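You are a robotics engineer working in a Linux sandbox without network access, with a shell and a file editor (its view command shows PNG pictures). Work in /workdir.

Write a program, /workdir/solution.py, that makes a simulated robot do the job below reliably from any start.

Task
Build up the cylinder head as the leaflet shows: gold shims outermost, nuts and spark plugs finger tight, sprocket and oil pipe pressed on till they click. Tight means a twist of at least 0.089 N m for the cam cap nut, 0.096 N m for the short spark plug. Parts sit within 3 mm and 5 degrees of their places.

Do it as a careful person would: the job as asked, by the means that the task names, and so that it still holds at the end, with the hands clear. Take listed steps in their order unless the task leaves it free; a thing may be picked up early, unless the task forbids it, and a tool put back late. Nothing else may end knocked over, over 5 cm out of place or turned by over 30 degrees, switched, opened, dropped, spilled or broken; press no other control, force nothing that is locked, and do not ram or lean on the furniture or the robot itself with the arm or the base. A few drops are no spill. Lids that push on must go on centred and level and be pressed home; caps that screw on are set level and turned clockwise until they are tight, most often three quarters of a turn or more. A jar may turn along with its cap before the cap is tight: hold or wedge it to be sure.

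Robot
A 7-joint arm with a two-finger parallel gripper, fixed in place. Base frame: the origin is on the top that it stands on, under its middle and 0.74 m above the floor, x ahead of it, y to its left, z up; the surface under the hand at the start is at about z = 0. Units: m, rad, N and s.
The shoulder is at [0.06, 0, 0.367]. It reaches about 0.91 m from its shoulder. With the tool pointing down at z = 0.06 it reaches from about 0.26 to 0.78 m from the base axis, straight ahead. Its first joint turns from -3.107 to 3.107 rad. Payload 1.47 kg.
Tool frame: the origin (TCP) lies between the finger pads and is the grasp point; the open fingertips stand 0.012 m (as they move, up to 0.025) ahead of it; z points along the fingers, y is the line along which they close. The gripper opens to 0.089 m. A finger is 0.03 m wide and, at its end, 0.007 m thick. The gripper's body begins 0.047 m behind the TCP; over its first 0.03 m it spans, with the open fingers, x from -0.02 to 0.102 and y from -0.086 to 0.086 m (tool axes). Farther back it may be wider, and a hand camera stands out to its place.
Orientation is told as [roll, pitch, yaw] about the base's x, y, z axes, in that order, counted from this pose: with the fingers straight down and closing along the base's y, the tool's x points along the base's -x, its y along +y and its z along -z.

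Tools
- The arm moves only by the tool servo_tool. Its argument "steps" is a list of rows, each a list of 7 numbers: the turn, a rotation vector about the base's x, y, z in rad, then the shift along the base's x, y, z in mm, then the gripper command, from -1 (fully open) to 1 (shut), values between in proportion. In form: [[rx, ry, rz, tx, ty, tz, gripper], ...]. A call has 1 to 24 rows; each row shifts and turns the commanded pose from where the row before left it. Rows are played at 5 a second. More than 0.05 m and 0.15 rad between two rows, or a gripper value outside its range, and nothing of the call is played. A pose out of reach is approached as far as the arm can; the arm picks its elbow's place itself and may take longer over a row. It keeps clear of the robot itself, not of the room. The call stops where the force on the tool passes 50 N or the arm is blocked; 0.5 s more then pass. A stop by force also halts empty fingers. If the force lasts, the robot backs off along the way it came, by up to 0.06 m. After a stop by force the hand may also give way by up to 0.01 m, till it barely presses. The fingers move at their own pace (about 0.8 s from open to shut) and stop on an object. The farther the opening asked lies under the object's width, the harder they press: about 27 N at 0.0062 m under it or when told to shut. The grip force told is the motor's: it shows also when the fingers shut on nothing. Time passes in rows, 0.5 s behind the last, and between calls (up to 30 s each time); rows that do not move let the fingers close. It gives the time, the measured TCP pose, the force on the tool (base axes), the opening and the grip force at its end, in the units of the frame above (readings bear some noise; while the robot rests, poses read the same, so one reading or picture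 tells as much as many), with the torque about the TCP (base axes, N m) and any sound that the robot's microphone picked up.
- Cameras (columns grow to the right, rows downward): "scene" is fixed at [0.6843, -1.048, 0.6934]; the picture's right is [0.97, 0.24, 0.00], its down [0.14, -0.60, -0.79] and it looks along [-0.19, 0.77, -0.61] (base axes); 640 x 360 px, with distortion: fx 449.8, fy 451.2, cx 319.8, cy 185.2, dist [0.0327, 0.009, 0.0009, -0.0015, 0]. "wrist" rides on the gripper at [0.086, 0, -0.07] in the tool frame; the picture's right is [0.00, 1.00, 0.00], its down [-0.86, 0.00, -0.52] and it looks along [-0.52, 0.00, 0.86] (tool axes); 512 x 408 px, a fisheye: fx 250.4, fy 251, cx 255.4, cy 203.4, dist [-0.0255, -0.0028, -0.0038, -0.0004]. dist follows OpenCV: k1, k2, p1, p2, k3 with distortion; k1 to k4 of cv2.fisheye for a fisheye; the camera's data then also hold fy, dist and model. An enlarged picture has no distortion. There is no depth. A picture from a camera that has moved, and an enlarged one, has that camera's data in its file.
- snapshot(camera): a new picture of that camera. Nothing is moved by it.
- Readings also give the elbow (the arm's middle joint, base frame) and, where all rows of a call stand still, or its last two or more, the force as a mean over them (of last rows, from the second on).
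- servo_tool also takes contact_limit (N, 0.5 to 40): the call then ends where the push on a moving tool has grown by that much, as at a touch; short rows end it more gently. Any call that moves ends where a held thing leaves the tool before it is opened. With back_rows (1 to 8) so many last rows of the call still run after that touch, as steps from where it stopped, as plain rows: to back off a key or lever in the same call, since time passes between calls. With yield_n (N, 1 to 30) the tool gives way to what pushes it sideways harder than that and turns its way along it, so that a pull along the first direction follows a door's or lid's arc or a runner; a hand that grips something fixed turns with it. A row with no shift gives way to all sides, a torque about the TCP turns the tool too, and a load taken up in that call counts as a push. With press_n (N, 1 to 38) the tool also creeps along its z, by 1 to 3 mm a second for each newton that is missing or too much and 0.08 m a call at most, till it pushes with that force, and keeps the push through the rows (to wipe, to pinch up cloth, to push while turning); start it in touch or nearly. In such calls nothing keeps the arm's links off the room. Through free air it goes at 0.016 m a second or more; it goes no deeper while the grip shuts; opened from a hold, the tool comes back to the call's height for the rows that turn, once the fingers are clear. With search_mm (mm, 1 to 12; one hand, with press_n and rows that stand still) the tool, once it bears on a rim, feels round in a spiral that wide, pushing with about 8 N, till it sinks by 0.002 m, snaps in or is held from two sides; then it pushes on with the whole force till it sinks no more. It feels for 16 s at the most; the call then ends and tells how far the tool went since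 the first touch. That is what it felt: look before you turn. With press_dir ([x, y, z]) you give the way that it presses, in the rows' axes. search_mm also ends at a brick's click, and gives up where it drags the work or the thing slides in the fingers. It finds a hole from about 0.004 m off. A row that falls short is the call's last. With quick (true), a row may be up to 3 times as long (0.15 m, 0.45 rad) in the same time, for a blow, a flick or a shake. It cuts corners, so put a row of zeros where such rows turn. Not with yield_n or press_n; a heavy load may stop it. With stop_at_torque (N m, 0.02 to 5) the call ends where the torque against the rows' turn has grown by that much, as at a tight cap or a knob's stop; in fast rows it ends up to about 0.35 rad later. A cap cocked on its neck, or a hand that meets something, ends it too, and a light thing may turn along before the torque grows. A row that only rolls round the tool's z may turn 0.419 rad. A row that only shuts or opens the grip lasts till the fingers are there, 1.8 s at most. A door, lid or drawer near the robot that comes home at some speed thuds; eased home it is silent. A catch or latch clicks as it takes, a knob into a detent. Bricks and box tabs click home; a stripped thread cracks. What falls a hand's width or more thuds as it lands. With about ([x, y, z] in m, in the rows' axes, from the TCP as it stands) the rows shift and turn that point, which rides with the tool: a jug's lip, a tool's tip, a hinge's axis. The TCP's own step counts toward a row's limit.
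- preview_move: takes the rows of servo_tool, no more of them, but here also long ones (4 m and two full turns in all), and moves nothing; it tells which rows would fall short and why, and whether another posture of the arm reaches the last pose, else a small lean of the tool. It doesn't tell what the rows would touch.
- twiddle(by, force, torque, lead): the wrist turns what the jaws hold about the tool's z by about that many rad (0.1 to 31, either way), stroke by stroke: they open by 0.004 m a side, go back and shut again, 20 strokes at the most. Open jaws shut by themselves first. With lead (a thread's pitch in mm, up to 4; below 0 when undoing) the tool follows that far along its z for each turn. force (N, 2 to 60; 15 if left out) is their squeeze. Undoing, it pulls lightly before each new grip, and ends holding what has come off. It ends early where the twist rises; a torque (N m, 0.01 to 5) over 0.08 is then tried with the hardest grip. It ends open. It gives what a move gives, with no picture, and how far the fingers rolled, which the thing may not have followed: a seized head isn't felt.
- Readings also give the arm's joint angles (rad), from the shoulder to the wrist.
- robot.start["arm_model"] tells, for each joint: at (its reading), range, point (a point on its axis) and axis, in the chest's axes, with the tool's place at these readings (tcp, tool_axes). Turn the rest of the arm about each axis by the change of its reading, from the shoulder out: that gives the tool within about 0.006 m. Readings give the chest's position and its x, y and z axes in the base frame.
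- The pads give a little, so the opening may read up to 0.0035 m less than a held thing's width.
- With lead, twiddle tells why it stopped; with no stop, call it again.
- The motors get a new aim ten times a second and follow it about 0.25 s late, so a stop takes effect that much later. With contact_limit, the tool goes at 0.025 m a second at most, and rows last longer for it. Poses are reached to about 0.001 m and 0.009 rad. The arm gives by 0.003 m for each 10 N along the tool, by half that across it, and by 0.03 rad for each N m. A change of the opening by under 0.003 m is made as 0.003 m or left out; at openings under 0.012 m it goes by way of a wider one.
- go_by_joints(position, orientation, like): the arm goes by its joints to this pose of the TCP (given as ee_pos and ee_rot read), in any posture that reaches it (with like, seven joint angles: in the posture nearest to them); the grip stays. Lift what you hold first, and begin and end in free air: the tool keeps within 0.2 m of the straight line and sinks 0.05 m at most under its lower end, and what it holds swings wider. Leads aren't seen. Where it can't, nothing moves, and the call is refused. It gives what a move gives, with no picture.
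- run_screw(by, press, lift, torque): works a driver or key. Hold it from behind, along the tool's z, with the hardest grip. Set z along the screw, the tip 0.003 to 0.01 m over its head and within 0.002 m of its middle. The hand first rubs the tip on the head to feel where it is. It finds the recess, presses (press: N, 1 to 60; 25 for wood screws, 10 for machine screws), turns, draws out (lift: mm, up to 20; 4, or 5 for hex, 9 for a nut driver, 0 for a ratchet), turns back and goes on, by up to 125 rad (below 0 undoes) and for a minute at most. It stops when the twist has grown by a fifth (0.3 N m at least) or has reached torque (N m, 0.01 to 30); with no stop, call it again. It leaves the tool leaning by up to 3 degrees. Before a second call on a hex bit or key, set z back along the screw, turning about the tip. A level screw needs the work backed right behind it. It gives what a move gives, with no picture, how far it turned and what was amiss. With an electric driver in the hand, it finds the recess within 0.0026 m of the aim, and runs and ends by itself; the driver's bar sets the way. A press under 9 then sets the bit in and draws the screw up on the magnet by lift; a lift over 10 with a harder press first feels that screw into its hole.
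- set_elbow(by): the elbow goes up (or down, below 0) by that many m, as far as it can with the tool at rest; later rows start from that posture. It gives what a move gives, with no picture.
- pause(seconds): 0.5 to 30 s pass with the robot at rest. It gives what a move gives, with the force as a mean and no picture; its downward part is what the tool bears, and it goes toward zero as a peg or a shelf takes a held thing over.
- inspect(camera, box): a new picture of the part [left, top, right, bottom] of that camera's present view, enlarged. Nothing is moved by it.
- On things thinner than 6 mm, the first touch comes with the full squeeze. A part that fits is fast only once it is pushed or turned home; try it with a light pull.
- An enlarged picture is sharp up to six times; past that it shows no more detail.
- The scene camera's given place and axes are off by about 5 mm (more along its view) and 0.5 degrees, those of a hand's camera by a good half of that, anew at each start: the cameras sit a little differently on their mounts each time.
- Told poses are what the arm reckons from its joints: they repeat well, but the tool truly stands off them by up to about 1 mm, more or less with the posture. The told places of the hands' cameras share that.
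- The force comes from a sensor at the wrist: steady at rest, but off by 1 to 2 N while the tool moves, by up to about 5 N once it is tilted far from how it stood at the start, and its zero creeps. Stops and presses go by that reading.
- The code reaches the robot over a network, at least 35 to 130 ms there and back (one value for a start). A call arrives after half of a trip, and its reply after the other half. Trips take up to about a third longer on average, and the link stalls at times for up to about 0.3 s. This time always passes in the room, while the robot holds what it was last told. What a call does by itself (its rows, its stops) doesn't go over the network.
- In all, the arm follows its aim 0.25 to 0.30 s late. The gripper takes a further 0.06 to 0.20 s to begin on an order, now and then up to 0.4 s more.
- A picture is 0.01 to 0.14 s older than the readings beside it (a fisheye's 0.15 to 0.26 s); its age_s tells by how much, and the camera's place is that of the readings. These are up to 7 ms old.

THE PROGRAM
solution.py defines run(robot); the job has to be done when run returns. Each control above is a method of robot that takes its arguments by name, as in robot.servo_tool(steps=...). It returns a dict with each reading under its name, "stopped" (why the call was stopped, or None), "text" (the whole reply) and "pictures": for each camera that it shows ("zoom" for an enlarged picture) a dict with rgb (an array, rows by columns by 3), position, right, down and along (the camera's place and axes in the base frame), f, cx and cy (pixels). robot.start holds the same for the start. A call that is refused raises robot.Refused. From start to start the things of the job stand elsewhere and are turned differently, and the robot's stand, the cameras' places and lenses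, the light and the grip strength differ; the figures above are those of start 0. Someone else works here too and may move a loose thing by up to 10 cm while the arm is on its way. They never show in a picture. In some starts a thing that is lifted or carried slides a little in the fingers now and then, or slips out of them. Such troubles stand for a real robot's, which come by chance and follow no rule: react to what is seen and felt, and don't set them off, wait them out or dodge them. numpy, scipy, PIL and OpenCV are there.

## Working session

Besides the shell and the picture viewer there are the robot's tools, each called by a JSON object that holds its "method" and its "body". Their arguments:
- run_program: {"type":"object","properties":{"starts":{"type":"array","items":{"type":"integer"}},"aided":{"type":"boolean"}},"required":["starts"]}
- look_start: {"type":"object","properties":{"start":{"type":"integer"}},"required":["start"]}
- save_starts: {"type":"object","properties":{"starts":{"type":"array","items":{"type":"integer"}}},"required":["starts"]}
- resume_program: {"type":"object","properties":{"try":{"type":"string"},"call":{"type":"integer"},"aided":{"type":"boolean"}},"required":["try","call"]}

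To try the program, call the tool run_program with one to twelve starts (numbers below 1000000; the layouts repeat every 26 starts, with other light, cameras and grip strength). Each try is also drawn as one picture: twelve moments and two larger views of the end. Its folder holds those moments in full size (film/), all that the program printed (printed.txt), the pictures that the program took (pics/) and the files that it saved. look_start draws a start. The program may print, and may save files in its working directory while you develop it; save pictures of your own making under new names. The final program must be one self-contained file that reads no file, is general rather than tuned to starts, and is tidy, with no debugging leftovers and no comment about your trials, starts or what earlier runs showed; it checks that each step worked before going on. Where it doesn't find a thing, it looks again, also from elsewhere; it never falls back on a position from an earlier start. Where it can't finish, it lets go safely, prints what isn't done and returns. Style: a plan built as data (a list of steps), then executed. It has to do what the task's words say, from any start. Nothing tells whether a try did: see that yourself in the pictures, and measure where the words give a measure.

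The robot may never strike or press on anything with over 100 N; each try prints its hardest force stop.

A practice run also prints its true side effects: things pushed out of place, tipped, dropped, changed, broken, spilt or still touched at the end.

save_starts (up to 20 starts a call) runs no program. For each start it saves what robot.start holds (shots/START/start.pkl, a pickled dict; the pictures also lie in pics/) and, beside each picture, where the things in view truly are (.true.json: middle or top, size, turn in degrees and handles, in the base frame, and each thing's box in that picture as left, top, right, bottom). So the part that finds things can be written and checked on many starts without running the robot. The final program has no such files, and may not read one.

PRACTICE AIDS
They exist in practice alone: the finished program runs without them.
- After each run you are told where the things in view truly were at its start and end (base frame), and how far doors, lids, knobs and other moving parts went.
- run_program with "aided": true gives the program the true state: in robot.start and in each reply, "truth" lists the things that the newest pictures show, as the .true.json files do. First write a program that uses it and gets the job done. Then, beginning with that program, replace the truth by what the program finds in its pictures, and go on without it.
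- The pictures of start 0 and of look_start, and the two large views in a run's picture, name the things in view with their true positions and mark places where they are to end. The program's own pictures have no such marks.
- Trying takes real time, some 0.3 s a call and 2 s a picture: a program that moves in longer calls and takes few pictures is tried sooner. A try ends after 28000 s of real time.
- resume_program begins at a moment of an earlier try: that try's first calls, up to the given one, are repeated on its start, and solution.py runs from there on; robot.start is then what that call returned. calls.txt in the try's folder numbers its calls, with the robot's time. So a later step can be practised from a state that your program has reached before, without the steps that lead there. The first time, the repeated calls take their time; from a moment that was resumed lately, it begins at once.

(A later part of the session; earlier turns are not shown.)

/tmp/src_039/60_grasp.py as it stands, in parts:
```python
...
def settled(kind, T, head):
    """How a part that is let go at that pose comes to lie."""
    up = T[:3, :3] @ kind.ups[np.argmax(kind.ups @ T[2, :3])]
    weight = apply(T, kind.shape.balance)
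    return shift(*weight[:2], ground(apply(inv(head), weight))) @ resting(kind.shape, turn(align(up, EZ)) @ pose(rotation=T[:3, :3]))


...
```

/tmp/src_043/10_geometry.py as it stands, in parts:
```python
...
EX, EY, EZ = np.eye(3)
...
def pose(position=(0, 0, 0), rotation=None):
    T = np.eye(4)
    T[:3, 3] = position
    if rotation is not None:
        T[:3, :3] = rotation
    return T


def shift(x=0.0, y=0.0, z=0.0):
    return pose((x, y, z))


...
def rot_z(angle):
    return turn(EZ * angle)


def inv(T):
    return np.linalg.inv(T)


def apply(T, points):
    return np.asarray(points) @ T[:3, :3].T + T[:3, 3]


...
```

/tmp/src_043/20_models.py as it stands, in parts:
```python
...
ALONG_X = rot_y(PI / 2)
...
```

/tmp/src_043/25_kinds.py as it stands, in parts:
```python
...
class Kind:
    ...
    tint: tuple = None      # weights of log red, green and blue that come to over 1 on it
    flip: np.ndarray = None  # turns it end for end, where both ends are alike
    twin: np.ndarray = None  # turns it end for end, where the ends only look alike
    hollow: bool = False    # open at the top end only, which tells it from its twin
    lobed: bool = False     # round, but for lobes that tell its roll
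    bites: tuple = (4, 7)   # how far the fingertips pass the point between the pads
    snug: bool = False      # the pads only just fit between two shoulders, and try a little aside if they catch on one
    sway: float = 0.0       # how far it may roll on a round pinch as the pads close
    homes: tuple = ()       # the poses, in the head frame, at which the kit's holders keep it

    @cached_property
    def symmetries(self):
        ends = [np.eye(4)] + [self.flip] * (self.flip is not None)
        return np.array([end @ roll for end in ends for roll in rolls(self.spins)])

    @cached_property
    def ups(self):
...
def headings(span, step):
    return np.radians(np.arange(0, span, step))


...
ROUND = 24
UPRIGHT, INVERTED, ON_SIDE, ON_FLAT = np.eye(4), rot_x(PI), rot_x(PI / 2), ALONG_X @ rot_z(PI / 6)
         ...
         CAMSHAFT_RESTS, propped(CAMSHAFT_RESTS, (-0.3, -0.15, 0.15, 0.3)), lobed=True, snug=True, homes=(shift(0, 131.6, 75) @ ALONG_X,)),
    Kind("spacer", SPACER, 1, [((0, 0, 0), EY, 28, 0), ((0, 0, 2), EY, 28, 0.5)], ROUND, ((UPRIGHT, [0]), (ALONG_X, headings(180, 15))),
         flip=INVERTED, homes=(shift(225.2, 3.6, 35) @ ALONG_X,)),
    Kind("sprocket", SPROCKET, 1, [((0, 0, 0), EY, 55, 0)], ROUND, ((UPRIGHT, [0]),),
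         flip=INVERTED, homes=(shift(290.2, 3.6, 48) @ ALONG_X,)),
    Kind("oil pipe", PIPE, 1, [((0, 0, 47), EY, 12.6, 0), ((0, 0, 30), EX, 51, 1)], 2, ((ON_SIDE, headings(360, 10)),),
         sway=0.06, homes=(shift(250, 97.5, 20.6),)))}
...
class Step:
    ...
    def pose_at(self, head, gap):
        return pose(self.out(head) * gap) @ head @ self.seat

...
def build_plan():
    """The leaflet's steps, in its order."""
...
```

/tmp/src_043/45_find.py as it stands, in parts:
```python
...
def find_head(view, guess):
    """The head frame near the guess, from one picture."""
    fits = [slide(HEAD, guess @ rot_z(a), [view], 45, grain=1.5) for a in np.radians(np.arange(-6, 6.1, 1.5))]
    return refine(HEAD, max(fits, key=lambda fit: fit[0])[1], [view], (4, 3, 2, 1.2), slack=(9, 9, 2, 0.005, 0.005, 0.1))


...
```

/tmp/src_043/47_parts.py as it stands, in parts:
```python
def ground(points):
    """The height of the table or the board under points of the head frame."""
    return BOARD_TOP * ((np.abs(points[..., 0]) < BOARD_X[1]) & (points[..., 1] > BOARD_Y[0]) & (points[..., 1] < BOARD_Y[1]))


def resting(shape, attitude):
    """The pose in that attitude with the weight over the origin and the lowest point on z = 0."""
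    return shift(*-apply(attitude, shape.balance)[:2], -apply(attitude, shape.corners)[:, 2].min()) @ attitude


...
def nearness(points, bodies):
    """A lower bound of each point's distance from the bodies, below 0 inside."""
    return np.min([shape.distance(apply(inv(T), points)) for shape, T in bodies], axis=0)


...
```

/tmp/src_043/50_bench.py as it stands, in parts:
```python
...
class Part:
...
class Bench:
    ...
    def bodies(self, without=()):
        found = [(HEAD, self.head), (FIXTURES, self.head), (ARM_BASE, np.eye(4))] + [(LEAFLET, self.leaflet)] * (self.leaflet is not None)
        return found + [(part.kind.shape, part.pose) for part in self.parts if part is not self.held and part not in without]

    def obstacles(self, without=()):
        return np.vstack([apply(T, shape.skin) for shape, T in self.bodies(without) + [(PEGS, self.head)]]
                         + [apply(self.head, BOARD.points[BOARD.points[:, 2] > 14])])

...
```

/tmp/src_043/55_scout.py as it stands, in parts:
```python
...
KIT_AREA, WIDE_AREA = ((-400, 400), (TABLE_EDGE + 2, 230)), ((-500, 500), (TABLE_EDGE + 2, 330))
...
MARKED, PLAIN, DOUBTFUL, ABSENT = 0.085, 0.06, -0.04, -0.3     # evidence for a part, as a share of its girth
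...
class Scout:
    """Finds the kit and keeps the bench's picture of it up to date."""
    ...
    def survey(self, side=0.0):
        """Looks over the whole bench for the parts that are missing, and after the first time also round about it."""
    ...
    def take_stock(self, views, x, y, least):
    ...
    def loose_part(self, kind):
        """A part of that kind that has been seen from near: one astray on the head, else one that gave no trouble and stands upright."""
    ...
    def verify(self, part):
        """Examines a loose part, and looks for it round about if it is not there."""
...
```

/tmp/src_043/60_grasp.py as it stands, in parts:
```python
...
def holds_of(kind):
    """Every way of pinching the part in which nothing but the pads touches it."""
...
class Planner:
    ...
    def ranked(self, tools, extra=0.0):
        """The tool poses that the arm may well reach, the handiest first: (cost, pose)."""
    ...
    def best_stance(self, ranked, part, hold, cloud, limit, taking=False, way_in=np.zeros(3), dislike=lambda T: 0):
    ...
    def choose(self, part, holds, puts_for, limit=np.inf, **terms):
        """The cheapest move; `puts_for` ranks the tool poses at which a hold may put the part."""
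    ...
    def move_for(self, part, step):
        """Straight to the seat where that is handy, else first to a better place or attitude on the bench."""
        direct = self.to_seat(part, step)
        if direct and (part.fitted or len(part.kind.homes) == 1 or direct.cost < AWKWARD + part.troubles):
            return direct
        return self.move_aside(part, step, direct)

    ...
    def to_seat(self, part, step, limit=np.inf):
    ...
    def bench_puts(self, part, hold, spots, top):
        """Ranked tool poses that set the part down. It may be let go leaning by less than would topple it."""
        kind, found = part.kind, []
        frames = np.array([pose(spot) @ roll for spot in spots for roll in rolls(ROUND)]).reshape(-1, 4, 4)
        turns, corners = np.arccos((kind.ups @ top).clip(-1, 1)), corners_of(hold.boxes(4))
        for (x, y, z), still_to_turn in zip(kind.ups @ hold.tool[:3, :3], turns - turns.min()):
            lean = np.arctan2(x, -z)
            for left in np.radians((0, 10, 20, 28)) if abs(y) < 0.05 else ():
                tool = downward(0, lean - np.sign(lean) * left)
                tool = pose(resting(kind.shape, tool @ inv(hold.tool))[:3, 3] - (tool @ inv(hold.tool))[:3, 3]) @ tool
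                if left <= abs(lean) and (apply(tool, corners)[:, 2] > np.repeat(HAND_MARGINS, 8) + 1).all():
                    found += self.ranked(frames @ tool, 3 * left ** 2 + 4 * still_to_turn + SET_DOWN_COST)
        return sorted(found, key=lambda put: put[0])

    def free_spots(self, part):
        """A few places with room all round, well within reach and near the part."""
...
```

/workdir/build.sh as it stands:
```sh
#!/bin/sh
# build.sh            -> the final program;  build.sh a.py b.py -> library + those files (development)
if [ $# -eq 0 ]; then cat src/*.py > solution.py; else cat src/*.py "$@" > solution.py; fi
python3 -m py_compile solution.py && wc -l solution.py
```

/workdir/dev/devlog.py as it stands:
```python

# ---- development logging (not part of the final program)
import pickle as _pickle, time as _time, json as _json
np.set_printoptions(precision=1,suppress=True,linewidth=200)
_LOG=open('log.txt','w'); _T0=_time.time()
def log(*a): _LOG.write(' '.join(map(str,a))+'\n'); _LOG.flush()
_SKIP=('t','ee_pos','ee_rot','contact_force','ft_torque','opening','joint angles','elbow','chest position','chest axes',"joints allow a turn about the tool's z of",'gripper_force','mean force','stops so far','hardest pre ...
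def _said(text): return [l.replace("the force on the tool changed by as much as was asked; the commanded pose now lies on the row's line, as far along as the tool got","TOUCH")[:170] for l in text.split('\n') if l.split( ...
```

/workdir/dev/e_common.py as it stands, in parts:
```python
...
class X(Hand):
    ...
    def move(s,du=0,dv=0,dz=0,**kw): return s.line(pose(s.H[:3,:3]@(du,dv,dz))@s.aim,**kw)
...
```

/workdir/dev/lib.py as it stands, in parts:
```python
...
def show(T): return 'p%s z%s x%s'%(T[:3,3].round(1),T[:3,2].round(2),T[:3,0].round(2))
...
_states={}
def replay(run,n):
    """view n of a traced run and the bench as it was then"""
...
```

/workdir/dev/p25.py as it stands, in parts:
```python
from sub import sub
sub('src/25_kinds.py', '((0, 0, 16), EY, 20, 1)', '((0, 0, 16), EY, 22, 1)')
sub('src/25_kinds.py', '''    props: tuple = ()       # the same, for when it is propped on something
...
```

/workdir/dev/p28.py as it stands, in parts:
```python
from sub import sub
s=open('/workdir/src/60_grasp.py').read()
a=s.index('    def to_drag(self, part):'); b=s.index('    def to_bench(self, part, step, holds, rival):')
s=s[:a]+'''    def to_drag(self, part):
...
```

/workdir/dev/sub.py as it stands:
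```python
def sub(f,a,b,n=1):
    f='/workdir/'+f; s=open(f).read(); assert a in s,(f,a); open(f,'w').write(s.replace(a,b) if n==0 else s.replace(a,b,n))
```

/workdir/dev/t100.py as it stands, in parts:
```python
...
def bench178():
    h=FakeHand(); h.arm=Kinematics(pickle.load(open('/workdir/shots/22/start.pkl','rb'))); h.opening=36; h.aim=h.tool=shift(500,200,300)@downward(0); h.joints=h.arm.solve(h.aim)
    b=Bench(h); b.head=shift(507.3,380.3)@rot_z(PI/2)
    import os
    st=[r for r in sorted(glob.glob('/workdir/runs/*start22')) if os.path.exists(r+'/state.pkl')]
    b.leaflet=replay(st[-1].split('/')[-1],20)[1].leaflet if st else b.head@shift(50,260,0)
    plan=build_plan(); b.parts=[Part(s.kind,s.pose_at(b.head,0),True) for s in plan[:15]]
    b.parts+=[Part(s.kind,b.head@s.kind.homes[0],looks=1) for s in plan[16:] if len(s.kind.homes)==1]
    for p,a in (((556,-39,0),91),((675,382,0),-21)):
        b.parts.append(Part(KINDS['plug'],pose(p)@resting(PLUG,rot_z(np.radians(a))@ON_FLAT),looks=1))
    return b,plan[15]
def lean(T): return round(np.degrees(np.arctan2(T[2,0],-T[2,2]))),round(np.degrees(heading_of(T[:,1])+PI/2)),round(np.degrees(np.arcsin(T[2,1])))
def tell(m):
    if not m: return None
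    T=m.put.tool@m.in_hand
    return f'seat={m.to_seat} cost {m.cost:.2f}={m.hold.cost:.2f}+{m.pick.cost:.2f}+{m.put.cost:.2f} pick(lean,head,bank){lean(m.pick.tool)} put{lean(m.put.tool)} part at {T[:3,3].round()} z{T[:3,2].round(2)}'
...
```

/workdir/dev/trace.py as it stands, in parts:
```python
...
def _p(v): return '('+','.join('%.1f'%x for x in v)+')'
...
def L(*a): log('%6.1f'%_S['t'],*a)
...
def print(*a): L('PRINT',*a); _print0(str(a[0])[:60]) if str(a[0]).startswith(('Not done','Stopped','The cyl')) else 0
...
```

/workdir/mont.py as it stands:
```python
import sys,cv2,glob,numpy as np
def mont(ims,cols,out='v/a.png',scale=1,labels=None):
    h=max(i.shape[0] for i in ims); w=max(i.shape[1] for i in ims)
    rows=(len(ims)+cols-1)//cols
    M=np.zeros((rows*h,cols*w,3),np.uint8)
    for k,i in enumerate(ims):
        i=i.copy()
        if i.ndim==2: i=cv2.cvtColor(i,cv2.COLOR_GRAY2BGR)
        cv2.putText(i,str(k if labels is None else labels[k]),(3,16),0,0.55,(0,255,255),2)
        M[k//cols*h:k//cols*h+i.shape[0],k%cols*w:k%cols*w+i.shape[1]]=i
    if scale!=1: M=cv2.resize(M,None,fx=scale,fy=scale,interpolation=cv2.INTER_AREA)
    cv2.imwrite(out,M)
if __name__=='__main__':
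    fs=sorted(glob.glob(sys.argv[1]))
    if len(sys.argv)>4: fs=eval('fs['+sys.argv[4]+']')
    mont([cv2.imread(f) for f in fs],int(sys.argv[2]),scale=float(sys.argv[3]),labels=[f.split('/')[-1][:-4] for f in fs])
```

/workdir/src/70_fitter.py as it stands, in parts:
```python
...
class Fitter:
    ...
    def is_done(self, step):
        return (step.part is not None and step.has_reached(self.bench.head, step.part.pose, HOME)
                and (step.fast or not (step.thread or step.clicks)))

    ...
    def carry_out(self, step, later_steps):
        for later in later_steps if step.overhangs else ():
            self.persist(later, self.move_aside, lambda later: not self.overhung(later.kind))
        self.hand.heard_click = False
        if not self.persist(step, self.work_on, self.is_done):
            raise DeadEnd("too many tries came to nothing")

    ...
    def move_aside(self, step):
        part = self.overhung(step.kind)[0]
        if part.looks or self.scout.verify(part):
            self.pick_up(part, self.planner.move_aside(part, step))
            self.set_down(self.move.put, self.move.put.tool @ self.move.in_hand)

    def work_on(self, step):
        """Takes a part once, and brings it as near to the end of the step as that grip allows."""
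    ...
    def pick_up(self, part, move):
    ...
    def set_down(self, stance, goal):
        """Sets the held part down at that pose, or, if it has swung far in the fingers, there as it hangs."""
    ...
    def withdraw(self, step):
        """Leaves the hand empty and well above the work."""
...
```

```bash
cd /workdir/dev && cat > p30.py <<'E'
from sub import sub
sub('src/25_kinds.py','''    homes: tuple = ()       # the poses''','''    leans: tuple = (0, 10, 20, 28)  # by how many degrees it may be let go leaning without toppling
    homes: tuple = ()       # the poses''')
sub('src/25_kinds.py','''[((0, 0, 0), EY, 28, 0), ((0, 0, 2), EY, 28, 0.5)], ROUND, ((UPRIGHT, [0]), (ALONG_X, headings(180, 15))),
         flip=INVERTED, homes=''','''[((0, 0, z), EY, 28, abs(z) / 4) for z in (0, 2, -2)], ROUND, ((UPRIGHT, [0]), (ALONG_X, headings(180, 15))),
         flip=INVERTED, leans=(0, 10), homes=''')
sub('src/60_grasp.py','np.radians((0, 10, 20, 28)) if','np.radians(kind.leans) if')
E
python3 p30.py; timeout 100 python3 t100.py | head -3
cat > t101.py <<'E'
from lib import *
import time,lib,os
from t100 import tell
STAGE={'spacer':15,'sprocket':16,'oil pipe':17}
def bench_of(layout):
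    runs=[r for r in sorted(glob.glob('/workdir/runs/0[34]*_start*')) if int(r.split('start')[1])%26==layout and os.path.exists(r+'/state.pkl') and os.path.exists(r+'/pics')]
    for r in runs[::-1]:
        try:
            b=replay(r.split('/')[-1],20)[1]; lib._states.clear()
            if b.leaflet is not None: return b
        except Exception as e: lib._states.clear()
for layout in map(int,sys.argv[1:]):
    b=bench_of(layout)
    if b is None: print(layout,'no bench'); continue
    for kind,k in STAGE.items():
        rng=np.random.default_rng(layout); plan=build_plan(); step=plan[k]; K=step.kind; b.held=None
        b.parts=[Part(s.kind,s.pose_at(b.head,0),True) for s in plan[:k]]+[Part(s.kind,b.head@s.kind.homes[0],looks=1) for s in plan[k+1:] if len(s.kind.homes)==1]
        while 1:
            uv=K.homes[0][:2,3]+rng.uniform(-70,50,2)
            T=shift(*uv,ground(uv))@resting(K.shape,rot_z(rng.uniform(0,7))@K.rests[0][0]); pts=apply(T,K.shape.skin)
            if np.ptp(ground(pts))==0 and nearness(apply(b.head,pts),b.bodies()).min()>3: break
        part=Part(K,b.head@T,looks=1,troubles=1); b.parts.append(part); pl=Planner(b); t=time.time(); chain=[]
        for n in range(3):
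            m=pl.move_for(part,step); chain.append(tell(m)); part.troubles+=1
            if not m or m.to_seat: break
            part.pose=settled(K,m.put.tool@m.in_hand,b.head)
        print(layout,kind,'OK' if m and m.to_seat else 'FAIL',len(chain),uv.round(),'%.0fs'%(time.time()-t),chain[0] if len(chain)==1 else ''.join('\n      '+str(c) for c in chain),flush=True)
E
(OMP_NUM_THREADS=1 timeout 240 python3 t101.py 22 0 3 5 7 9 11 13 15 17 19 21 24 > /tmp/a.txt 2>&1 &) ; OMP_NUM_THREADS=1 timeout 240 python3 t101.py 1 4 6 8 10 12 14 16 18 20 23 25 > /tmp/b.txt 2>&1; sleep 5; cut -c1-165 /tmp/a.txt /tmp/b.txt
```

```text
leaflet p[245.3 403.8   5.2] z[-0.03 -0.    1.  ] x[-0.14  0.99 -0.  ]
direct None 2.4341323375701904
move seat=False cost 3.29=0.92+0.88+1.49 pick(lean,head,bank)(60, 0, 0) put(-20, 15, 0) part at [397.  95.  30.] z[0.95 0.25 0.17] 5.187147855758667
22 spacer OK 3 [199. -42.] 17s 
      seat=False cost 9.25=0.92+0.74+7.58 pick(lean,head,bank)(20, 6, 0) put(20, 15, 0) part at [594. 201.  20.] z[-0.  0.  1.]
      seat=False cost 3.29=0.92+0.88+1.49 pick(lean,head,bank)(60, 15, 0) put(-20, 0, 0) part at [506. -40.  15.] z[0.98 0.   0.17]
      seat=True cost 0.64=0.36+0.00+0.27 pick(lean,head,bank)(0, 0, 0) put(0, 90, 0) part at [507. 489. 103.] z[-0.01  1.    0.  ]
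1 spacer OK 1 [217.  48.] 2s seat=True cost 2.61=0.92+0.45+1.24 pick(lean,head,bank)(-30, 28, 0) put(60, 270, 0) part at [ 459. -161.  103.] z[0. 1. 0.]
1 sprocket OK 1 [255.  49.] 2s seat=True cost 4.85=0.42+3.44+0.99 pick(lean,head,bank)(-30, 1, 0) put(60, 270, 0) part at [ 459. -146.  103.] z[0. 1. 0.]
1 oil pipe OK 1 [234.  44.] 0s seat=True cost 4.98=1.42+0.85+2.71 pick(lean,head,bank)(40, -18, 0) put(-50, 180, 0) part at [ 424. -270.   71.] z[-0. -0.  1.]
4 spacer OK 1 [165.   6.] 2s seat=True cost 4.97=0.92+1.92+2.12 pick(lean,head,bank)(60, 1, 0) put(-30, 90, 30) part at [508. 440. 103.] z[-0.  1.  0.]
4 sprocket OK 2 [254.  52.] 139s 
      seat=False cost 4.21=0.17+0.34+3.70 pick(lean,head,bank)(0, 15, 0) put(0, 15, 0) part at [594. 151.  22.] z[-0.  0.  1.]
      seat=True cost 3.27=0.42+0.88+1.97 pick(lean,head,bank)(60, 15, 0) put(-30, 90, 30) part at [508. 454. 103.] z[-0.  1.  0.]
4 oil pipe OK 1 [185. 137.] 0s seat=True cost 4.17=1.42+0.83+1.92 pick(lean,head,bank)(-30, 216, 0) put(60, 0, 0) part at [473. 331.  71.] z[ 0. -0.  1.]
6 spacer OK 1 [200.  52.] 2s seat=True cost 7.70=0.92+0.62+6.16 pick(lean,head,bank)(50, 44, 0) put(-40, 90, 30) part at [358. 439. 103.] z[0. 1. 0.]
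6 sprocket OK 2 [253.  53.] 3s 
      seat=False cost 1.42=0.17+0.06+1.20 pick(lean,head,bank)(0, -1, 0) put(0, -15, 0) part at [426. -90.   7.] z[-0.  0.  1.]
      seat=True cost 1.89=0.42+1.00+0.46 pick(lean,head,bank)(60, 60, 0) put(-30, 90, 0) part at [358. 454. 103.] z[0. 1. 0.]
6 oil pipe OK 2 [225. 146.] 10s 
      seat=False cost 6.12=1.42+1.00+3.70 pick(lean,head,bank)(0, 74, 0) put(0, -15, 0) part at [425. -98.   6.] z[-0.97  0.26 -0.  ]
      seat=True cost 4.76=1.42+0.73+2.60 pick(lean,head,bank)(40, -15, 0) put(-50, 180, 0) part at [323. 330.  72.] z[ 0. -0.  1.]
8 spacer OK 1 [194.  52.] 3s seat=True cost 2.71=0.92+0.53+1.25 pick(lean,head,bank)(-30, 143, 0) put(60, -45, 0) part at [438. 210. 103.] z[-0.71  0.71  0.  ]
8 sprocket OK 1 [256.  51.] 1s seat=True cost 2.87=0.42+1.44+1.00 pick(lean,head,bank)(-30, 46, 0) put(60, -45, 0) part at [428. 220. 103.] z[-0.71  0.71  0.  ]
```

```bash
cd /workdir/dev && pkill -f t101.py; cat > p31.py <<'E'
from sub import sub
sub('src/25_kinds.py','[((0, 0, z), EY, 28, abs(z) / 4) for z in (0, 2, -2)]','[((0, 0, 0), EY, 28, 0), ((0, 0, 2), EY, 28, 0.5)]')
E
python3 p31.py; cd ..; diff -r /tmp/src_043 src; cat dev/only.py dev/onlycfg.py; echo ----; cat dev/drop.py dev/dropcfg.py; echo ---; cat dev/dragtest.py; cat dev/dl.sh
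```

```text
diff -r /tmp/src_043/25_kinds.py src/25_kinds.py
20a21
>     leans: tuple = (0, 10, 20, 28)  # by how many degrees it may be let go leaning without toppling
73c74
<          flip=INVERTED, homes=(shift(225.2, 3.6, 35) @ ALONG_X,)),
---
>          flip=INVERTED, leans=(0, 10), homes=(shift(225.2, 3.6, 35) @ ALONG_X,)),
diff -r /tmp/src_043/60_grasp.py src/60_grasp.py
278c278
<             for left in np.radians((0, 10, 20, 28)) if abs(y) < 0.05 else ():
---
>             for left in np.radians(kind.leans) if abs(y) < 0.05 else ():

_bp0=build_plan
def build_plan(): return [_bp0()[i] for i in ONLY]
ONLY=[8]
----

# ---- development: lets parts fall over the head, to practise finding them again
_D=dict(armed=None,seen=set(),rng=None)
TRIES=7
_ins0=Fitter.insert
def _ins(s,step):
    if _D['rng'] is None: _D['rng']=np.random.default_rng(int(abs(s.bench.head[0,3])*10)+DROP_SEED)
    if id(step) not in _D['seen']:
        _D['seen'].add(id(step)); _D['armed']=step if _D['rng'].random()<DROP_SHARE.get(step.kind.name,DROP_SHARE['']) else None
    try: _ins0(s,step)
    finally: _D['armed']=None
Fitter.insert=_ins
_pl1=Bench.play
def _pl2(s,legs):
    step,rng,hand=_D['armed'],_D['rng'],s.hand
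    if not (step and s.held and legs): return _pl1(s,legs)
    _D['armed']=None; leg=legs[-1]; c=s.held.kind.shape.centre
    over=[k for k,T in enumerate(leg) if is_on_head(apply(T@s.in_hand,c),s.head,DROP_MARGIN)]
    if not over: return _pl1(s,legs)
    if rng.random()<DROP_AT_END:
        _pl1(s,legs); hand.line(shift(*rng.uniform(-1,1,2),rng.uniform(0,18))@hand.aim); rest=[hand.aim]*2
    else:
        k=max(0,rng.choice(over)-2)
        _pl1(s,legs[:-1]+[leg[:k+1]]); rest=(leg[k+1:]+[leg[-1]]*2)[:3]
    hand.command=grip_command(hand.opening+9); hand.follow(rest); hand.set_opening(0)
    L('DROP',step,'at',_p(apply(_H()@hand.tool@s.in_hand,c)),'w%.1f'%hand.opening)
    raise Setback('dropped on purpose')
Bench.play=_pl2
_co0=Fitter.carry_out
def _co(s,step,later):
    try: _co0(s,step,later)
    except DeadEnd as e:
        L('FAILED',step,e)
        try: s.recover(step)
        except Exception: pass
        s.bench.parts=[p for p in s.bench.parts if p.fitted or p.troubles<4]
Fitter.carry_out=_co
_lp0=Scout.loose_part
def _lp(s,kind):
    if not [p for p in s.bench.parts if p.kind is kind and not p.fitted] and any(st.kind is kind for st in [_D.get('last')] if st) is False and kind.name in _D.setdefault('dropped',set()): raise DeadEnd('dev: none left')
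    return _lp0(s,kind)
Scout.loose_part=_lp
_td0=Scout.trace_dropped
def _td(s,part,step): _D.setdefault('dropped',set()).add(part.kind.name); _td0(s,part,step)
Scout.trace_dropped=_td
DROP_SEED=1; DROP_SHARE={'':0.0,'camshaft':1}; DROP_MARGIN=200; DROP_AT_END=0.12
---

def run(robot):
    plan, fitter = build_plan(), Fitter(robot)
    try:
        fitter.scout.find_head(); fitter.scout.survey(); b=fitter.bench
        # lay a shim on the board first
        step=plan[4]; part=fitter.scout.loose_part(step.kind)
        fitter.pick_up(part, fitter.planner.move_aside(part, step)); fitter.set_down(fitter.move.put, fitter.move.put.tool @ fitter.move.in_hand)
        parts=[part]
        for name in ('nut','tappet','cap','plug'):
            ps=sorted([p for p in b.parts if p.kind.name==name],key=lambda p:p.pose[2,2]**2)
            parts+=[ps[0]]+[ps[-1]]*(name in('nut','tappet'))
        for part in parts:
            try:
                if not fitter.scout.verify(part): continue
                for o in b.parts: o.looks=o.looks or 1
                part.troubles=2; c=part.centre; z=part.pose[2,2]; t=_time.time()
                fitter.work_free(part); want=part.centre; F=fitter.hand.force
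                ok=fitter.scout.verify(part)
                if not ok: part=min((p for p in b.parts if p.kind is part.kind),key=lambda p:np.linalg.norm(p.centre-want))
                L('DRAG',part.kind.name,'z%.1f'%z,_p(apply(_H(),c)),'wanted',_p(want-c),'got',_p(part.centre-c),'z%.1f'%part.pose[2,2],ok,'%.0fs'%(_time.time()-t))
            except Setback as e: L('DRAG',part.kind.name,e)
    except Exception: log(_tb.format_exc())
    fitter.withdraw(plan[0])
#!/bin/sh
grep "DROP\|SEARCH\|PRINT\|FAILED\|gauge.*LOST\|left the\|Trace\|Error\|END\|stock\|hardest\|heard: [tc]\|DOWN" /workdir/runs/$1/log.txt | grep -v "dropped on purpose" | sed 's/the commanded pose is now the measured one//' | cut -c1-${2:-200}
```

```bash
cd /workdir && cat > dev/rimtest.py <<'E'

# ---- development: lays the spacer flat, then has it stood on its rim and fitted from there
def run(robot):
    plan, fitter = build_plan(), Fitter(robot)
    try:
        fitter.scout.find_head(); fitter.scout.survey(); b=fitter.bench; pl=fitter.planner
        fitter.carry_out(plan[8], [])
        step=plan[15]; part=fitter.scout.loose_part(step.kind)
        seat0=Planner.to_seat
        Planner.to_seat=lambda s,p,st,limit=np.inf: None if p.kind.name=='spacer' and abs(p.pose[2,2])>0.7 else seat0(s,p,st,limit)
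        for rep in range(2):
            spots=pl.free_spots(part)
            fitter.pick_up(part, pl.choose(part, holds_of(part.kind), lambda hold: pl.bench_puts(part, hold, spots, EZ)))
            fitter.set_down(fitter.move.put, fitter.move.put.tool @ fitter.move.in_hand)
            part=fitter.scout.loose_part(step.kind); L('RIM flat?',_p(part.centre),'z%.2f'%part.pose[2,2])
            fitter.work_on(step); want=part.centre
            part=fitter.scout.loose_part(step.kind); L('RIM stands?',_p(want),_p(part.centre),'z%.2f'%part.pose[2,2])
        fitter.carry_out(step, []); L('RIM done',fitter.is_done(step))
    except Exception: log(_tb.format_exc())
    fitter.withdraw(plan[0])
E
./build.sh dev/devlog.py dev/trace.py dev/rimtest.py
```

```text
2550 solution.py
```

{"method": "run_program", "body": {"starts": [178,4,8], "aided": false}}

```text
start 178: the program ran to its end; ended at 289 s after 183 calls; force stops 0; side effects: none; picture: runs/046_start178/film.png
truly, at the start (base frame, m): bucket tappet middle [0.421, 0.242, 0.027], turned 57.0 degrees; gold valve shim middle [0.535, 0.075, 0.025], turned 90.0 degrees; bucket tappet middle [0.613, 0.006, 0.014], turned 0.0 degrees; blue valve shim middle [0.535, 0.122, 0.025], turned 90.0 degrees; bucket tappet middle [0.626, 0.269, 0.027], turned 126.0 degrees; blue valve shim middle [0.535, 0.216, 0.025], turned 90.0 degrees; bucket tappet middle [0.356, 0.255, 0.027], turned 36.0 degrees; gold valve shim middle [0.535, 0.169, 0.025], turned 90.0 degrees; twin camshaft middle [0.377, 0.399, 0.075], turned -84.0 degrees; cam bearing cap middle [0.367, 0.097, 0.025], turned 138.0 degrees; cam bearing cap middle [0.343, 0.175, 0.025], turned 167.0 degrees; thrust spacer middle [0.505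, 0.605, 0.035], turned -180.0 degrees; cam cap nut middle [0.445, 0.082, 0.022], turned 76.0 degrees; cam cap nut middle [0.471, 0.041, 0.022], turned -41.0 degrees; cam cap nut middle [0.347, 0.418, 0.022], turned 92.0 degrees; cam cap nut middle [0.437, 0.342, 0.022], turned 154.0 degrees
truly, at the end (base frame, m): bucket tappet middle [0.421, 0.242, 0.027], turned 57.0 degrees; gold valve shim middle [0.535, 0.075, 0.025], turned 90.0 degrees; bucket tappet middle [0.613, 0.006, 0.014], turned 0.0 degrees; blue valve shim middle [0.535, 0.122, 0.025], turned 90.0 degrees; bucket tappet middle [0.626, 0.269, 0.027], turned 126.0 degrees; blue valve shim middle [0.535, 0.216, 0.025], turned 90.0 degrees; bucket tappet middle [0.356, 0.255, 0.027], turned 36.0 degrees; gold valve shim middle [0.535, 0.169, 0.025], turned 90.0 degrees; twin camshaft middle [0.508, 0.398, 0.103], turned 0.0 degrees; cam bearing cap middle [0.367, 0.097, 0.025], turned 138.0 degrees; cam bearing cap middle [0.343, 0.175, 0.025], turned 167.0 degrees; thrust spacer middle [0.508, 0.489, 0.102], turned -180.0 degrees; cam cap nut middle [0.445, 0.082, 0.022], turned 76.0 degrees; cam cap nut middle [0.471, 0.041, 0.022], turned -41.0 degrees; cam cap nut middle [0.437, 0.342, 0.022], turned 154.0 degrees; cam sprocket middle [0.505, 0.67, 0.048], turned 0.0 degrees

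start 4: the program ran to its end; ended at 302 s after 187 calls; force stops 0; side effects: none; picture: runs/046_start4/film.png
truly, at the start (base frame, m): bucket tappet middle [0.651, 0.262, 0.012], turned 166.0 degrees; gold valve shim middle [0.535, 0.025, 0.025], turned 90.0 degrees; bucket tappet middle [0.352, 0.223, 0.027], turned -157.0 degrees; blue valve shim middle [0.535, 0.072, 0.025], turned 90.0 degrees; bucket tappet middle [0.417, 0.361, 0.027], turned -21.0 degrees; blue valve shim middle [0.535, 0.166, 0.025], turned 90.0 degrees; bucket tappet middle [0.413, 0.248, 0.027], turned -91.0 degrees; gold valve shim middle [0.535, 0.119, 0.025], turned 90.0 degrees; twin camshaft middle [0.377, 0.349, 0.075], turned -124.0 degrees; cam bearing cap middle [0.33, 0.004, 0.02], turned -123.0 degrees; cam bearing cap middle [0.395, 0.157, 0.025], turned -4.0 degrees; thrust spacer middle [0.505, 0.555, 0.035], turned -180.0 degrees; cam cap nut middle [0.504, 0.067, 0.022], turned 168.0 degrees; cam cap nut middle [0.475, 0.072, 0.022], turned 90.0 degrees; cam cap nut middle [0.354, 0.142, 0.022], turned 24.0 degrees; cam cap nut middle [0.351, 0.11, 0.022], turned -85.0 degrees
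truly, at the end (base frame, m): bucket tappet middle [0.651, 0.262, 0.012], turned 166.0 degrees; gold valve shim middle [0.535, 0.025, 0.025], turned 90.0 degrees; bucket tappet middle [0.352, 0.223, 0.027], turned -157.0 degrees; blue valve shim middle [0.535, 0.072, 0.025], turned 90.0 degrees; bucket tappet middle [0.417, 0.361, 0.027], turned -21.0 degrees; blue valve shim middle [0.535, 0.166, 0.025], turned 90.0 degrees; bucket tappet middle [0.413, 0.248, 0.027], turned -91.0 degrees; gold valve shim middle [0.535, 0.119, 0.025], turned 90.0 degrees; twin camshaft middle [0.508, 0.348, 0.103], turned 0.0 degrees; cam bearing cap middle [0.33, 0.004, 0.02], turned -123.0 degrees; cam bearing cap middle [0.395, 0.157, 0.025], turned -4.0 degrees; thrust spacer middle [0.508, 0.439, 0.102], turned 0.0 degrees; cam cap nut middle [0.504, 0.067, 0.022], turned 168.0 degrees; cam cap nut middle [0.475, 0.072, 0.022], turned 90.0 degrees; cam cap nut middle [0.354, 0.142, 0.022], turned 24.0 degrees; cam cap nut middle [0.351, 0.11, 0.022], turned -85.0 degrees

start 8: the program ran to its end; ended at 843 s after 517 calls; force stops 0; side effects: none; picture: runs/046_start8/film.png
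truly, at the start (base frame, m): bucket tappet middle [0.648, -0.184, 0.027], turned -144.0 degrees; gold valve shim middle [0.75, -0.064, 0.025], turned 135.0 degrees; bucket tappet middle [0.71, 0.165, 0.013], turned -133.0 degrees; blue valve shim middle [0.716, -0.03, 0.025], turned 135.0 degrees; bucket tappet middle [0.809, 0.066, 0.013], turned 131.0 degrees; blue valve shim middle [0.65, 0.036, 0.025], turned 135.0 degrees; bucket tappet middle [0.626, 0.242, 0.014], turned 137.0 degrees; gold valve shim middle [0.683, 0.003, 0.025], turned 135.0 degrees; twin camshaft middle [0.409, 0.053, 0.075], turned -28.0 degrees; cam bearing cap middle [0.53, -0.096, 0.025], turned -34.0 degrees; cam bearing cap middle [0.51, -0.019, 0.025], turned -44.0 degrees; thrust spacer middle [0.354, 0.29, 0.035], turned -135.0 degrees; cam cap nut middle [0.697, -0.146, 0.022], turned 63.0 degrees; cam cap nut middle [0.769, -0.127, 0.007], turned 39.0 degrees; cam cap nut middle [0.614, -0.109, 0.022], turned -36.0 degrees; cam cap nut middle [0.38, 0.116, 0.022], turned 4.0 degrees
truly, at the end (base frame, m): bucket tappet middle [0.648, -0.184, 0.027], turned -144.0 degrees; gold valve shim middle [0.75, -0.064, 0.025], turned 135.0 degrees; bucket tappet middle [0.71, 0.165, 0.013], turned -133.0 degrees; blue valve shim middle [0.716, -0.03, 0.025], turned 135.0 degrees; bucket tappet middle [0.809, 0.066, 0.013], turned 131.0 degrees; blue valve shim middle [0.65, 0.036, 0.025], turned 135.0 degrees; bucket tappet middle [0.626, 0.242, 0.014], turned 137.0 degrees; gold valve shim middle [0.683, 0.003, 0.025], turned 135.0 degrees; twin camshaft middle [0.501, 0.146, 0.103], turned -135.0 degrees; cam bearing cap middle [0.53, -0.096, 0.025], turned -34.0 degrees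; cam bearing cap middle [0.51, -0.019, 0.025], turned -44.0 degrees; thrust spacer middle [0.245, 0.458, 0.005], turned 75.0 degrees; cam cap nut middle [0.697, -0.146, 0.022], turned 63.0 degrees; cam cap nut middle [0.769, -0.127, 0.007], turned 39.0 degrees; cam cap nut middle [0.614, -0.109, 0.022], turned -36.0 degrees; cam cap nut middle [0.38, 0.116, 0.022], turned 4.0 degrees
```

```bash
cd /workdir && ./build.sh; for r in runs/046_*; do echo == $r; grep -A8 "Traceback" $r/log.txt | cut -c1-200; grep "RIM\|PRINT\|DOWN\|left the" $r/log.txt | cut -c1-200; done
```

```text
2368 solution.py
== runs/046_start178
Traceback (most recent call last):
  File "solution.py", line 2547, in run
    part=fitter.scout.loose_part(step.kind); L('RIM stands?',_p(want),_p(part.centre),'z%.2f'%part.pose[2,2])
  File "solution.py", line 1559, in loose_part
    raise DeadEnd(f"no {kind.name} was found")
<run_path>.DeadEnd: no spacer was found

 288.6    said ['out of reach, approached as far as the arm can: row 3 (row 3: the arm is stretched; short by 0.012 m and 0.0 rad)'] at (181.3,-2.7,245.9) F (-0.0,0.3,-0.6) w36.4
 125.6 RIM flat? (384.2,514.5,28.9) z-0.00
    part=fitter.scout.loose_part(step.kind); L('RIM stands?',_p(want),_p(part.centre),'z%.2f'%part.pose[2,2])
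== runs/046_start4
Traceback (most recent call last):
  File "solution.py", line 2543, in run
    fitter.pick_up(part, pl.choose(part, holds_of(part.kind), lambda hold: pl.bench_puts(part, hold, spots, EZ)))
    ~~~~~~~~~~~~~~^^^^^^^^^^^^^^^^^^^^^^^^^^^^^^^^^^^^^^^^^^^^^^^^^^^^^^^^^^^^^^^^^^^^^^^^^^^^^^^^^^^^^^^^^^^^^^^
  File "solution.py", line 2125, in pick_up
    raise Setback(f"the {part.kind.name} could not be taken where it lay")
<run_path>.Setback: the spacer could not be taken where it lay

 122.1 RIM flat? (591.6,152.8,28.7) z-0.00
 287.9 RIM stands? (507.3,438.7,103.0) (503.3,555.6,29.0) z-0.00
== runs/046_start8
Traceback (most recent call last):
  File "solution.py", line 2548, in run
    fitter.carry_out(step, []); L('RIM done',fitter.is_done(step))
    ~~~~~~~~~~~~~~~~^^^^^^^^^^
  File "solution.py", line 2085, in carry_out
    raise DeadEnd("too many tries came to nothing")
<run_path>.DeadEnd: too many tries came to nothing

  78.9    said ['stopped in row 3: the held thing left the tool; the commanded pose is now the measured one'] at (-0.2,131.3,142.7) F (-0.2,-0.1,0.0) w0.0
  78.9 PRINT camshaft at (0, 0): it slipped out of the fingers
 184.4 RIM flat? (308.9,457.2,5.0) z1.00
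 184.4 PLAN spacer at (108, 0) (375.1,-84.3,5.0)z1.00 DOWN c8.0 w28 10/0 o38 > 0/0 o38 at (425.5,25.5,28.2) 3s
 214.5 RIM stands? (193.3,404.9,5.0) (192.9,404.3,5.0) z1.00
 242.7 RIM flat? (192.2,403.8,5.0) z1.00
 242.7 PLAN spacer at (108, 0) (419.9,36.1,5.0)z1.00 DOWN c8.0 w28 9/0 o38 > 0/0 o38 at (425.5,70.5,28.2) 3s
 269.9 RIM stands? (160.3,372.8,5.0) (160.9,372.4,5.1) z1.00
 269.9 PLAN spacer at (108, 0) (419.7,80.4,5.1)z1.00 DOWN c8.0 w28 9/0 o38 > 0/0 o38 at (425.5,70.5,28.2) 3s
 296.9 PLAN spacer at (108, 0) (419.2,80.6,5.0)z1.00 DOWN c8.0 w28 9/0 o38 > 0/0 o38 at (425.5,70.5,28.2) 2s
 323.7 PLAN spacer at (108, 0) (419.6,80.7,5.0)z1.00 DOWN c8.0 w28 9/0 o38 > 0/0 o38 at (425.5,70.5,28.2) 3s
 350.7 PLAN spacer at (108, 0) (419.5,80.5,5.0)z1.00 DOWN c8.0 w28 9/0 o38 > 0/0 o38 at (425.5,70.5,28.2) 4s
 378.5 PLAN spacer at (108, 0) (420.4,80.3,5.0)z1.00 DOWN c8.0 w28 10/0 o38 > 0/0 o38 at (425.5,70.5,28.2) 4s
 395.0    said ['stopped in row 4: the held thing left the tool; the commanded pose is now the measured one'] at (425.6,70.4,68.4) F (-0.1,0.3,0.3) w0.0
 395.0 PRINT spacer at (108, 0): it slipped out of the fingers
 415.6 PLAN spacer at (108, 0) (418.4,83.6,5.0)z1.00 DOWN c8.1 w28 9/0 o38 > 0/0 o38 at (377.8,-95.6,28.2) 3s
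 446.7 PLAN spacer at (108, 0) (374.2,-85.1,5.0)z1.00 DOWN c8.0 w28 9/0 o38 > 0/0 o38 at (425.5,25.5,28.2) 3s
 477.1 PLAN spacer at (108, 0) (418.7,35.0,4.9)z1.00 DOWN c8.0 w28 0/0 o38 > 0/0 o38 at (420.0,140.0,28.0) 3s
 504.9 PLAN spacer at (108, 0) (420.1,140.7,5.1)z1.00 DOWN c8.0 w28 0/0 o38 > 0/0 o38 at (420.0,5.0,28.0) 3s
 532.9 PLAN spacer at (108, 0) (418.7,5.8,5.0)z1.00 DOWN c8.0 w28 9/0 o38 > 0/0 o38 at (377.8,-95.6,28.2) 3s
 559.6 PLAN spacer at (108, 0) (375.1,-85.2,5.0)z1.00 DOWN c8.0 w28 9/0 o38 > 0/0 o38 at (425.5,-49.5,28.2) 3s
 589.5 PLAN spacer at (108, 0) (420.1,-39.7,5.1)z1.00 DOWN c8.0 w28 9/0 o38 > 0/0 o38 at (425.5,-49.5,28.2) 4s
 620.1 PLAN spacer at (108, 0) (421.1,-40.1,5.1)z1.00 DOWN c8.0 w28 10/0 o38 > 0/0 o38 at (425.5,-49.5,28.2) 3s
 648.9 PLAN spacer at (108, 0) (419.9,-39.6,5.0)z1.00 DOWN c8.0 w28 9/0 o38 > 0/0 o38 at (425.5,-49.5,28.2) 4s
 678.4 PLAN spacer at (108, 0) (420.1,-40.2,4.9)z1.00 DOWN c8.0 w28 0/0 o38 > 0/0 o38 at (420.0,-40.0,28.0) 4s
 707.1 PLAN spacer at (108, 0) (420.4,-39.1,5.0)z1.00 DOWN c8.0 w28 9/0 o38 > 0/0 o38 at (425.5,-49.5,28.2) 4s
 735.0 PLAN spacer at (108, 0) (420.2,-39.6,5.0)z1.00 DOWN c8.0 w28 9/0 o38 > 0/0 o38 at (425.5,-49.5,28.2) 3s
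 763.6 PLAN spacer at (108, 0) (420.6,-39.5,5.0)z1.00 DOWN c8.0 w28 9/0 o38 > 0/0 o38 at (425.5,-49.5,28.2) 4s
 791.9 PLAN spacer at (108, 0) (420.7,-38.7,5.0)z1.00 DOWN c8.0 w28 9/0 o38 > 0/0 o38 at (425.5,-49.5,28.2) 3s
 820.3 PLAN spacer at (108, 0) (419.9,-40.4,5.0)z1.00 DOWN c8.0 w28 10/0 o38 > 0/0 o38 at (425.5,-49.5,28.2) 3s
    fitter.carry_out(step, []); L('RIM done',fitter.is_done(step))
```

```bash
cd /workdir/dev && free -m && cat > t102.py <<'E'
from lib import *
import time,lib
from t100 import tell,lean
v,b=replay('046_start8',75); b.held=None; pl=Planner(b); step=build_plan()[15]
part=[p for p in b.parts if p.kind.name=='spacer'][0]; print(show(part.pose)); part.troubles=4
print('direct',tell(pl.to_seat(part,step)))
cloud=b.obstacles([part]); spots=pl.free_spots(part); top=step.seat[2,:3]; best={}
for hold in holds_of(part.kind):
    sw=round(np.degrees(np.arctan2(hold.tool[0,2],-hold.tool[2,2])))
    pk=pl.best_stance(pl.ranked(part.pose@part.kind.symmetries@hold.tool),part,hold,cloud,np.inf,taking=True)
    if pk:
        puts=[p for p in pl.bench_puts(part,hold,spots,top) if abs((p[1]@inv(hold.tool))[2,2])<0.7]
        pt=pl.best_stance(puts,part,hold,cloud,np.inf)
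        print(sw,'hold %.2f pick %.2f'%(hold.cost,pk.cost),lean(pk.tool),len(puts),pt and ('%.2f'%pt.cost,lean(pt.tool)),flush=True)
E
cat > t103.py <<'E'
from lib import *
import resource,lib
def rss(): return resource.getrusage(resource.RUSAGE_SELF).ru_maxrss//1024
print('import',rss())
views=[]
for n in range(4,17):
    v,b=replay('046_start4',n)
    views.append(v)
v,b=replay('046_start4',18); lib._states.clear()
views=sorted(views,key=lambda v:-v.focal[0])[:10]
b.parts=[p for p in b.parts if p.kind.homes]; s=Scout(b); s.take_stock(views,*KIT_AREA,DOUBTFUL); print('survey',rss(),len(b.parts))
E
(OMP_NUM_THREADS=1 timeout 100 python3 t103.py > /tmp/a.txt 2>&1 &); OMP_NUM_THREADS=1 timeout 60 python3 t102.py; sleep 10; cat /tmp/a.txt
```

```text
               total        used        free      shared  buff/cache   available
Mem:            3984         376        3513          13         370        3608
Swap:              0           0           0
p[159.6 369.2   5. ] z[-0.  0.  1.] x[ 1. -0.  0.]
direct seat=True cost 2.61=0.92+0.44+1.25 pick(lean,head,bank)(-30, 75, 0) put(60, -45, 0) part at [437. 210. 103.] z[-0.71  0.71  0.  ]
180 hold 0.06 pick 0.00 (0, 75, 0) 0 None
180 hold 0.17 pick 0.00 (0, 75, 0) 0 None
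180 hold 0.17 pick 0.00 (0, 75, 0) 0 None
180 hold 0.42 pick 0.00 (0, 75, 0) 0 None
180 hold 0.42 pick 0.00 (0, 75, 0) 0 None
170 hold 0.42 pick 0.02 (10, 75, 0) 0 None
10 hold 0.42 pick 0.05 (-10, 75, 0) 0 None
0 hold 0.06 pick 0.00 (0, 75, 0) 0 None
0 hold 0.17 pick 0.00 (0, 75, 0) 0 None
0 hold 0.17 pick 0.00 (0, 75, 0) 0 None
0 hold 0.42 pick 0.00 (0, 75, 0) 0 None
0 hold 0.42 pick 0.00 (0, 75, 0) 0 None
-10 hold 0.42 pick 0.02 (10, 75, 0) 0 None
-170 hold 0.42 pick 0.05 (-10, 75, 0) 0 None
40 hold 0.92 pick 4.78 (-40, 75, 0) 0 None
30 hold 0.92 pick 0.44 (-30, 75, 0) 0 None
20 hold 0.67 pick 3.20 (-20, 75, 0) 0 None
20 hold 0.92 pick 0.20 (-20, 75, 0) 0 None
10 hold 0.56 pick 0.05 (-10, 75, 0) 0 None
10 hold 0.67 pick 0.05 (-10, 75, 0) 0 None
10 hold 0.92 pick 0.05 (-10, 75, 0) 0 None
0 hold 0.56 pick 0.00 (0, 75, 0) 0 None
0 hold 0.50 pick 3.00 (0, 75, 0) 0 None
0 hold 0.67 pick 0.00 (0, 75, 0) 0 None
0 hold 0.61 pick 3.00 (0, 75, 0) 0 None
0 hold 0.67 pick 0.00 (0, 75, 0) 0 None
0 hold 0.61 pick 3.00 (0, 75, 0) 0 None
0 hold 0.92 pick 0.00 (0, 75, 0) 0 None
0 hold 0.86 pick 3.00 (0, 75, 0) 0 None
0 hold 0.92 pick 0.00 (0, 75, 0) 0 None
0 hold 0.86 pick 3.00 (0, 75, 0) 0 None
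-10 hold 0.56 pick 0.02 (10, 75, 0) 0 None
-10 hold 0.67 pick 0.02 (10, 75, 0) 0 None
-10 hold 0.92 pick 0.02 (10, 75, 0) 0 None
-20 hold 0.67 pick 3.13 (20, 120, 0) 0 None
-20 hold 0.92 pick 0.12 (20, 45, 0) 0 None
-30 hold 0.92 pick 0.28 (30, 30, 0) 0 None
-40 hold 0.92 pick 0.47 (40, 135, 0) 0 None
-50 hold 0.92 pick 0.73 (50, 0, 0) 0 None
-60 hold 0.92 pick 1.01 (60, 0, 0) 134 ('14.05', (-20, 75, 0))
-60 hold 0.86 pick 4.01 (60, 0, 0) 0 None
```

```bash
cd /workdir/dev && cat /tmp/a.txt; cat > p32.py <<'E'
from sub import sub
sub('src/25_kinds.py','[((0, 0, 0), EY, 28, 0), ((0, 0, 2), EY, 28, 0.5)]','[((0, 0, z), EY, 28, abs(z) / 4) for z in (0, 2, -2)]')
sub('src/25_kinds.py','leans=(0, 10)','leans=(0, 5)')
E
python3 p32.py; timeout 40 python3 t100.py | head -3
cat > rimtest.py <<'E'

# ---- development: lays the spacer flat, then has it stood on its rim
def run(robot):
    plan, fitter = build_plan(), Fitter(robot)
    try:
        fitter.scout.find_head(); fitter.scout.survey(); b=fitter.bench; pl=fitter.planner
        step=plan[15]; part=fitter.scout.loose_part(step.kind)
        for rep in range(2):
            spots=pl.free_spots(part); k=part.kind; k.leans=(0,10,20,28)
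            m=pl.choose(part, holds_of(k), lambda hold: [p for p in pl.bench_puts(part, hold, spots, EZ) if abs((p[1]@inv(hold.tool))[2,2])>0.8]); k.leans=(0,5)
            fitter.pick_up(part, m); fitter.set_down(m.put, m.put.tool @ m.in_hand)
            fitter.scout.verify(part); L('RIM flat?',_p(part.centre),'z%.2f'%part.pose[2,2])
            m=pl.move_aside(part, step); L('RIM plan cost %.1f'%m.cost,'z%.2f'%(m.put.tool@m.in_hand)[2,2])
            fitter.pick_up(part, m); fitter.set_down(m.put, m.put.tool @ m.in_hand); want=part.centre
            ok=fitter.scout.verify(part); L('RIM stands?',ok,_p(want),_p(part.centre),'z%.2f'%part.pose[2,2])
            if not ok: break
    except Exception: log(_tb.format_exc())
E
cd .. && ./build.sh dev/devlog.py dev/trace.py dev/rimtest.py; cat /tmp/a.txt
```

```text
import 97
survey 350 20
2547 solution.py
import 97
survey 350 20
```

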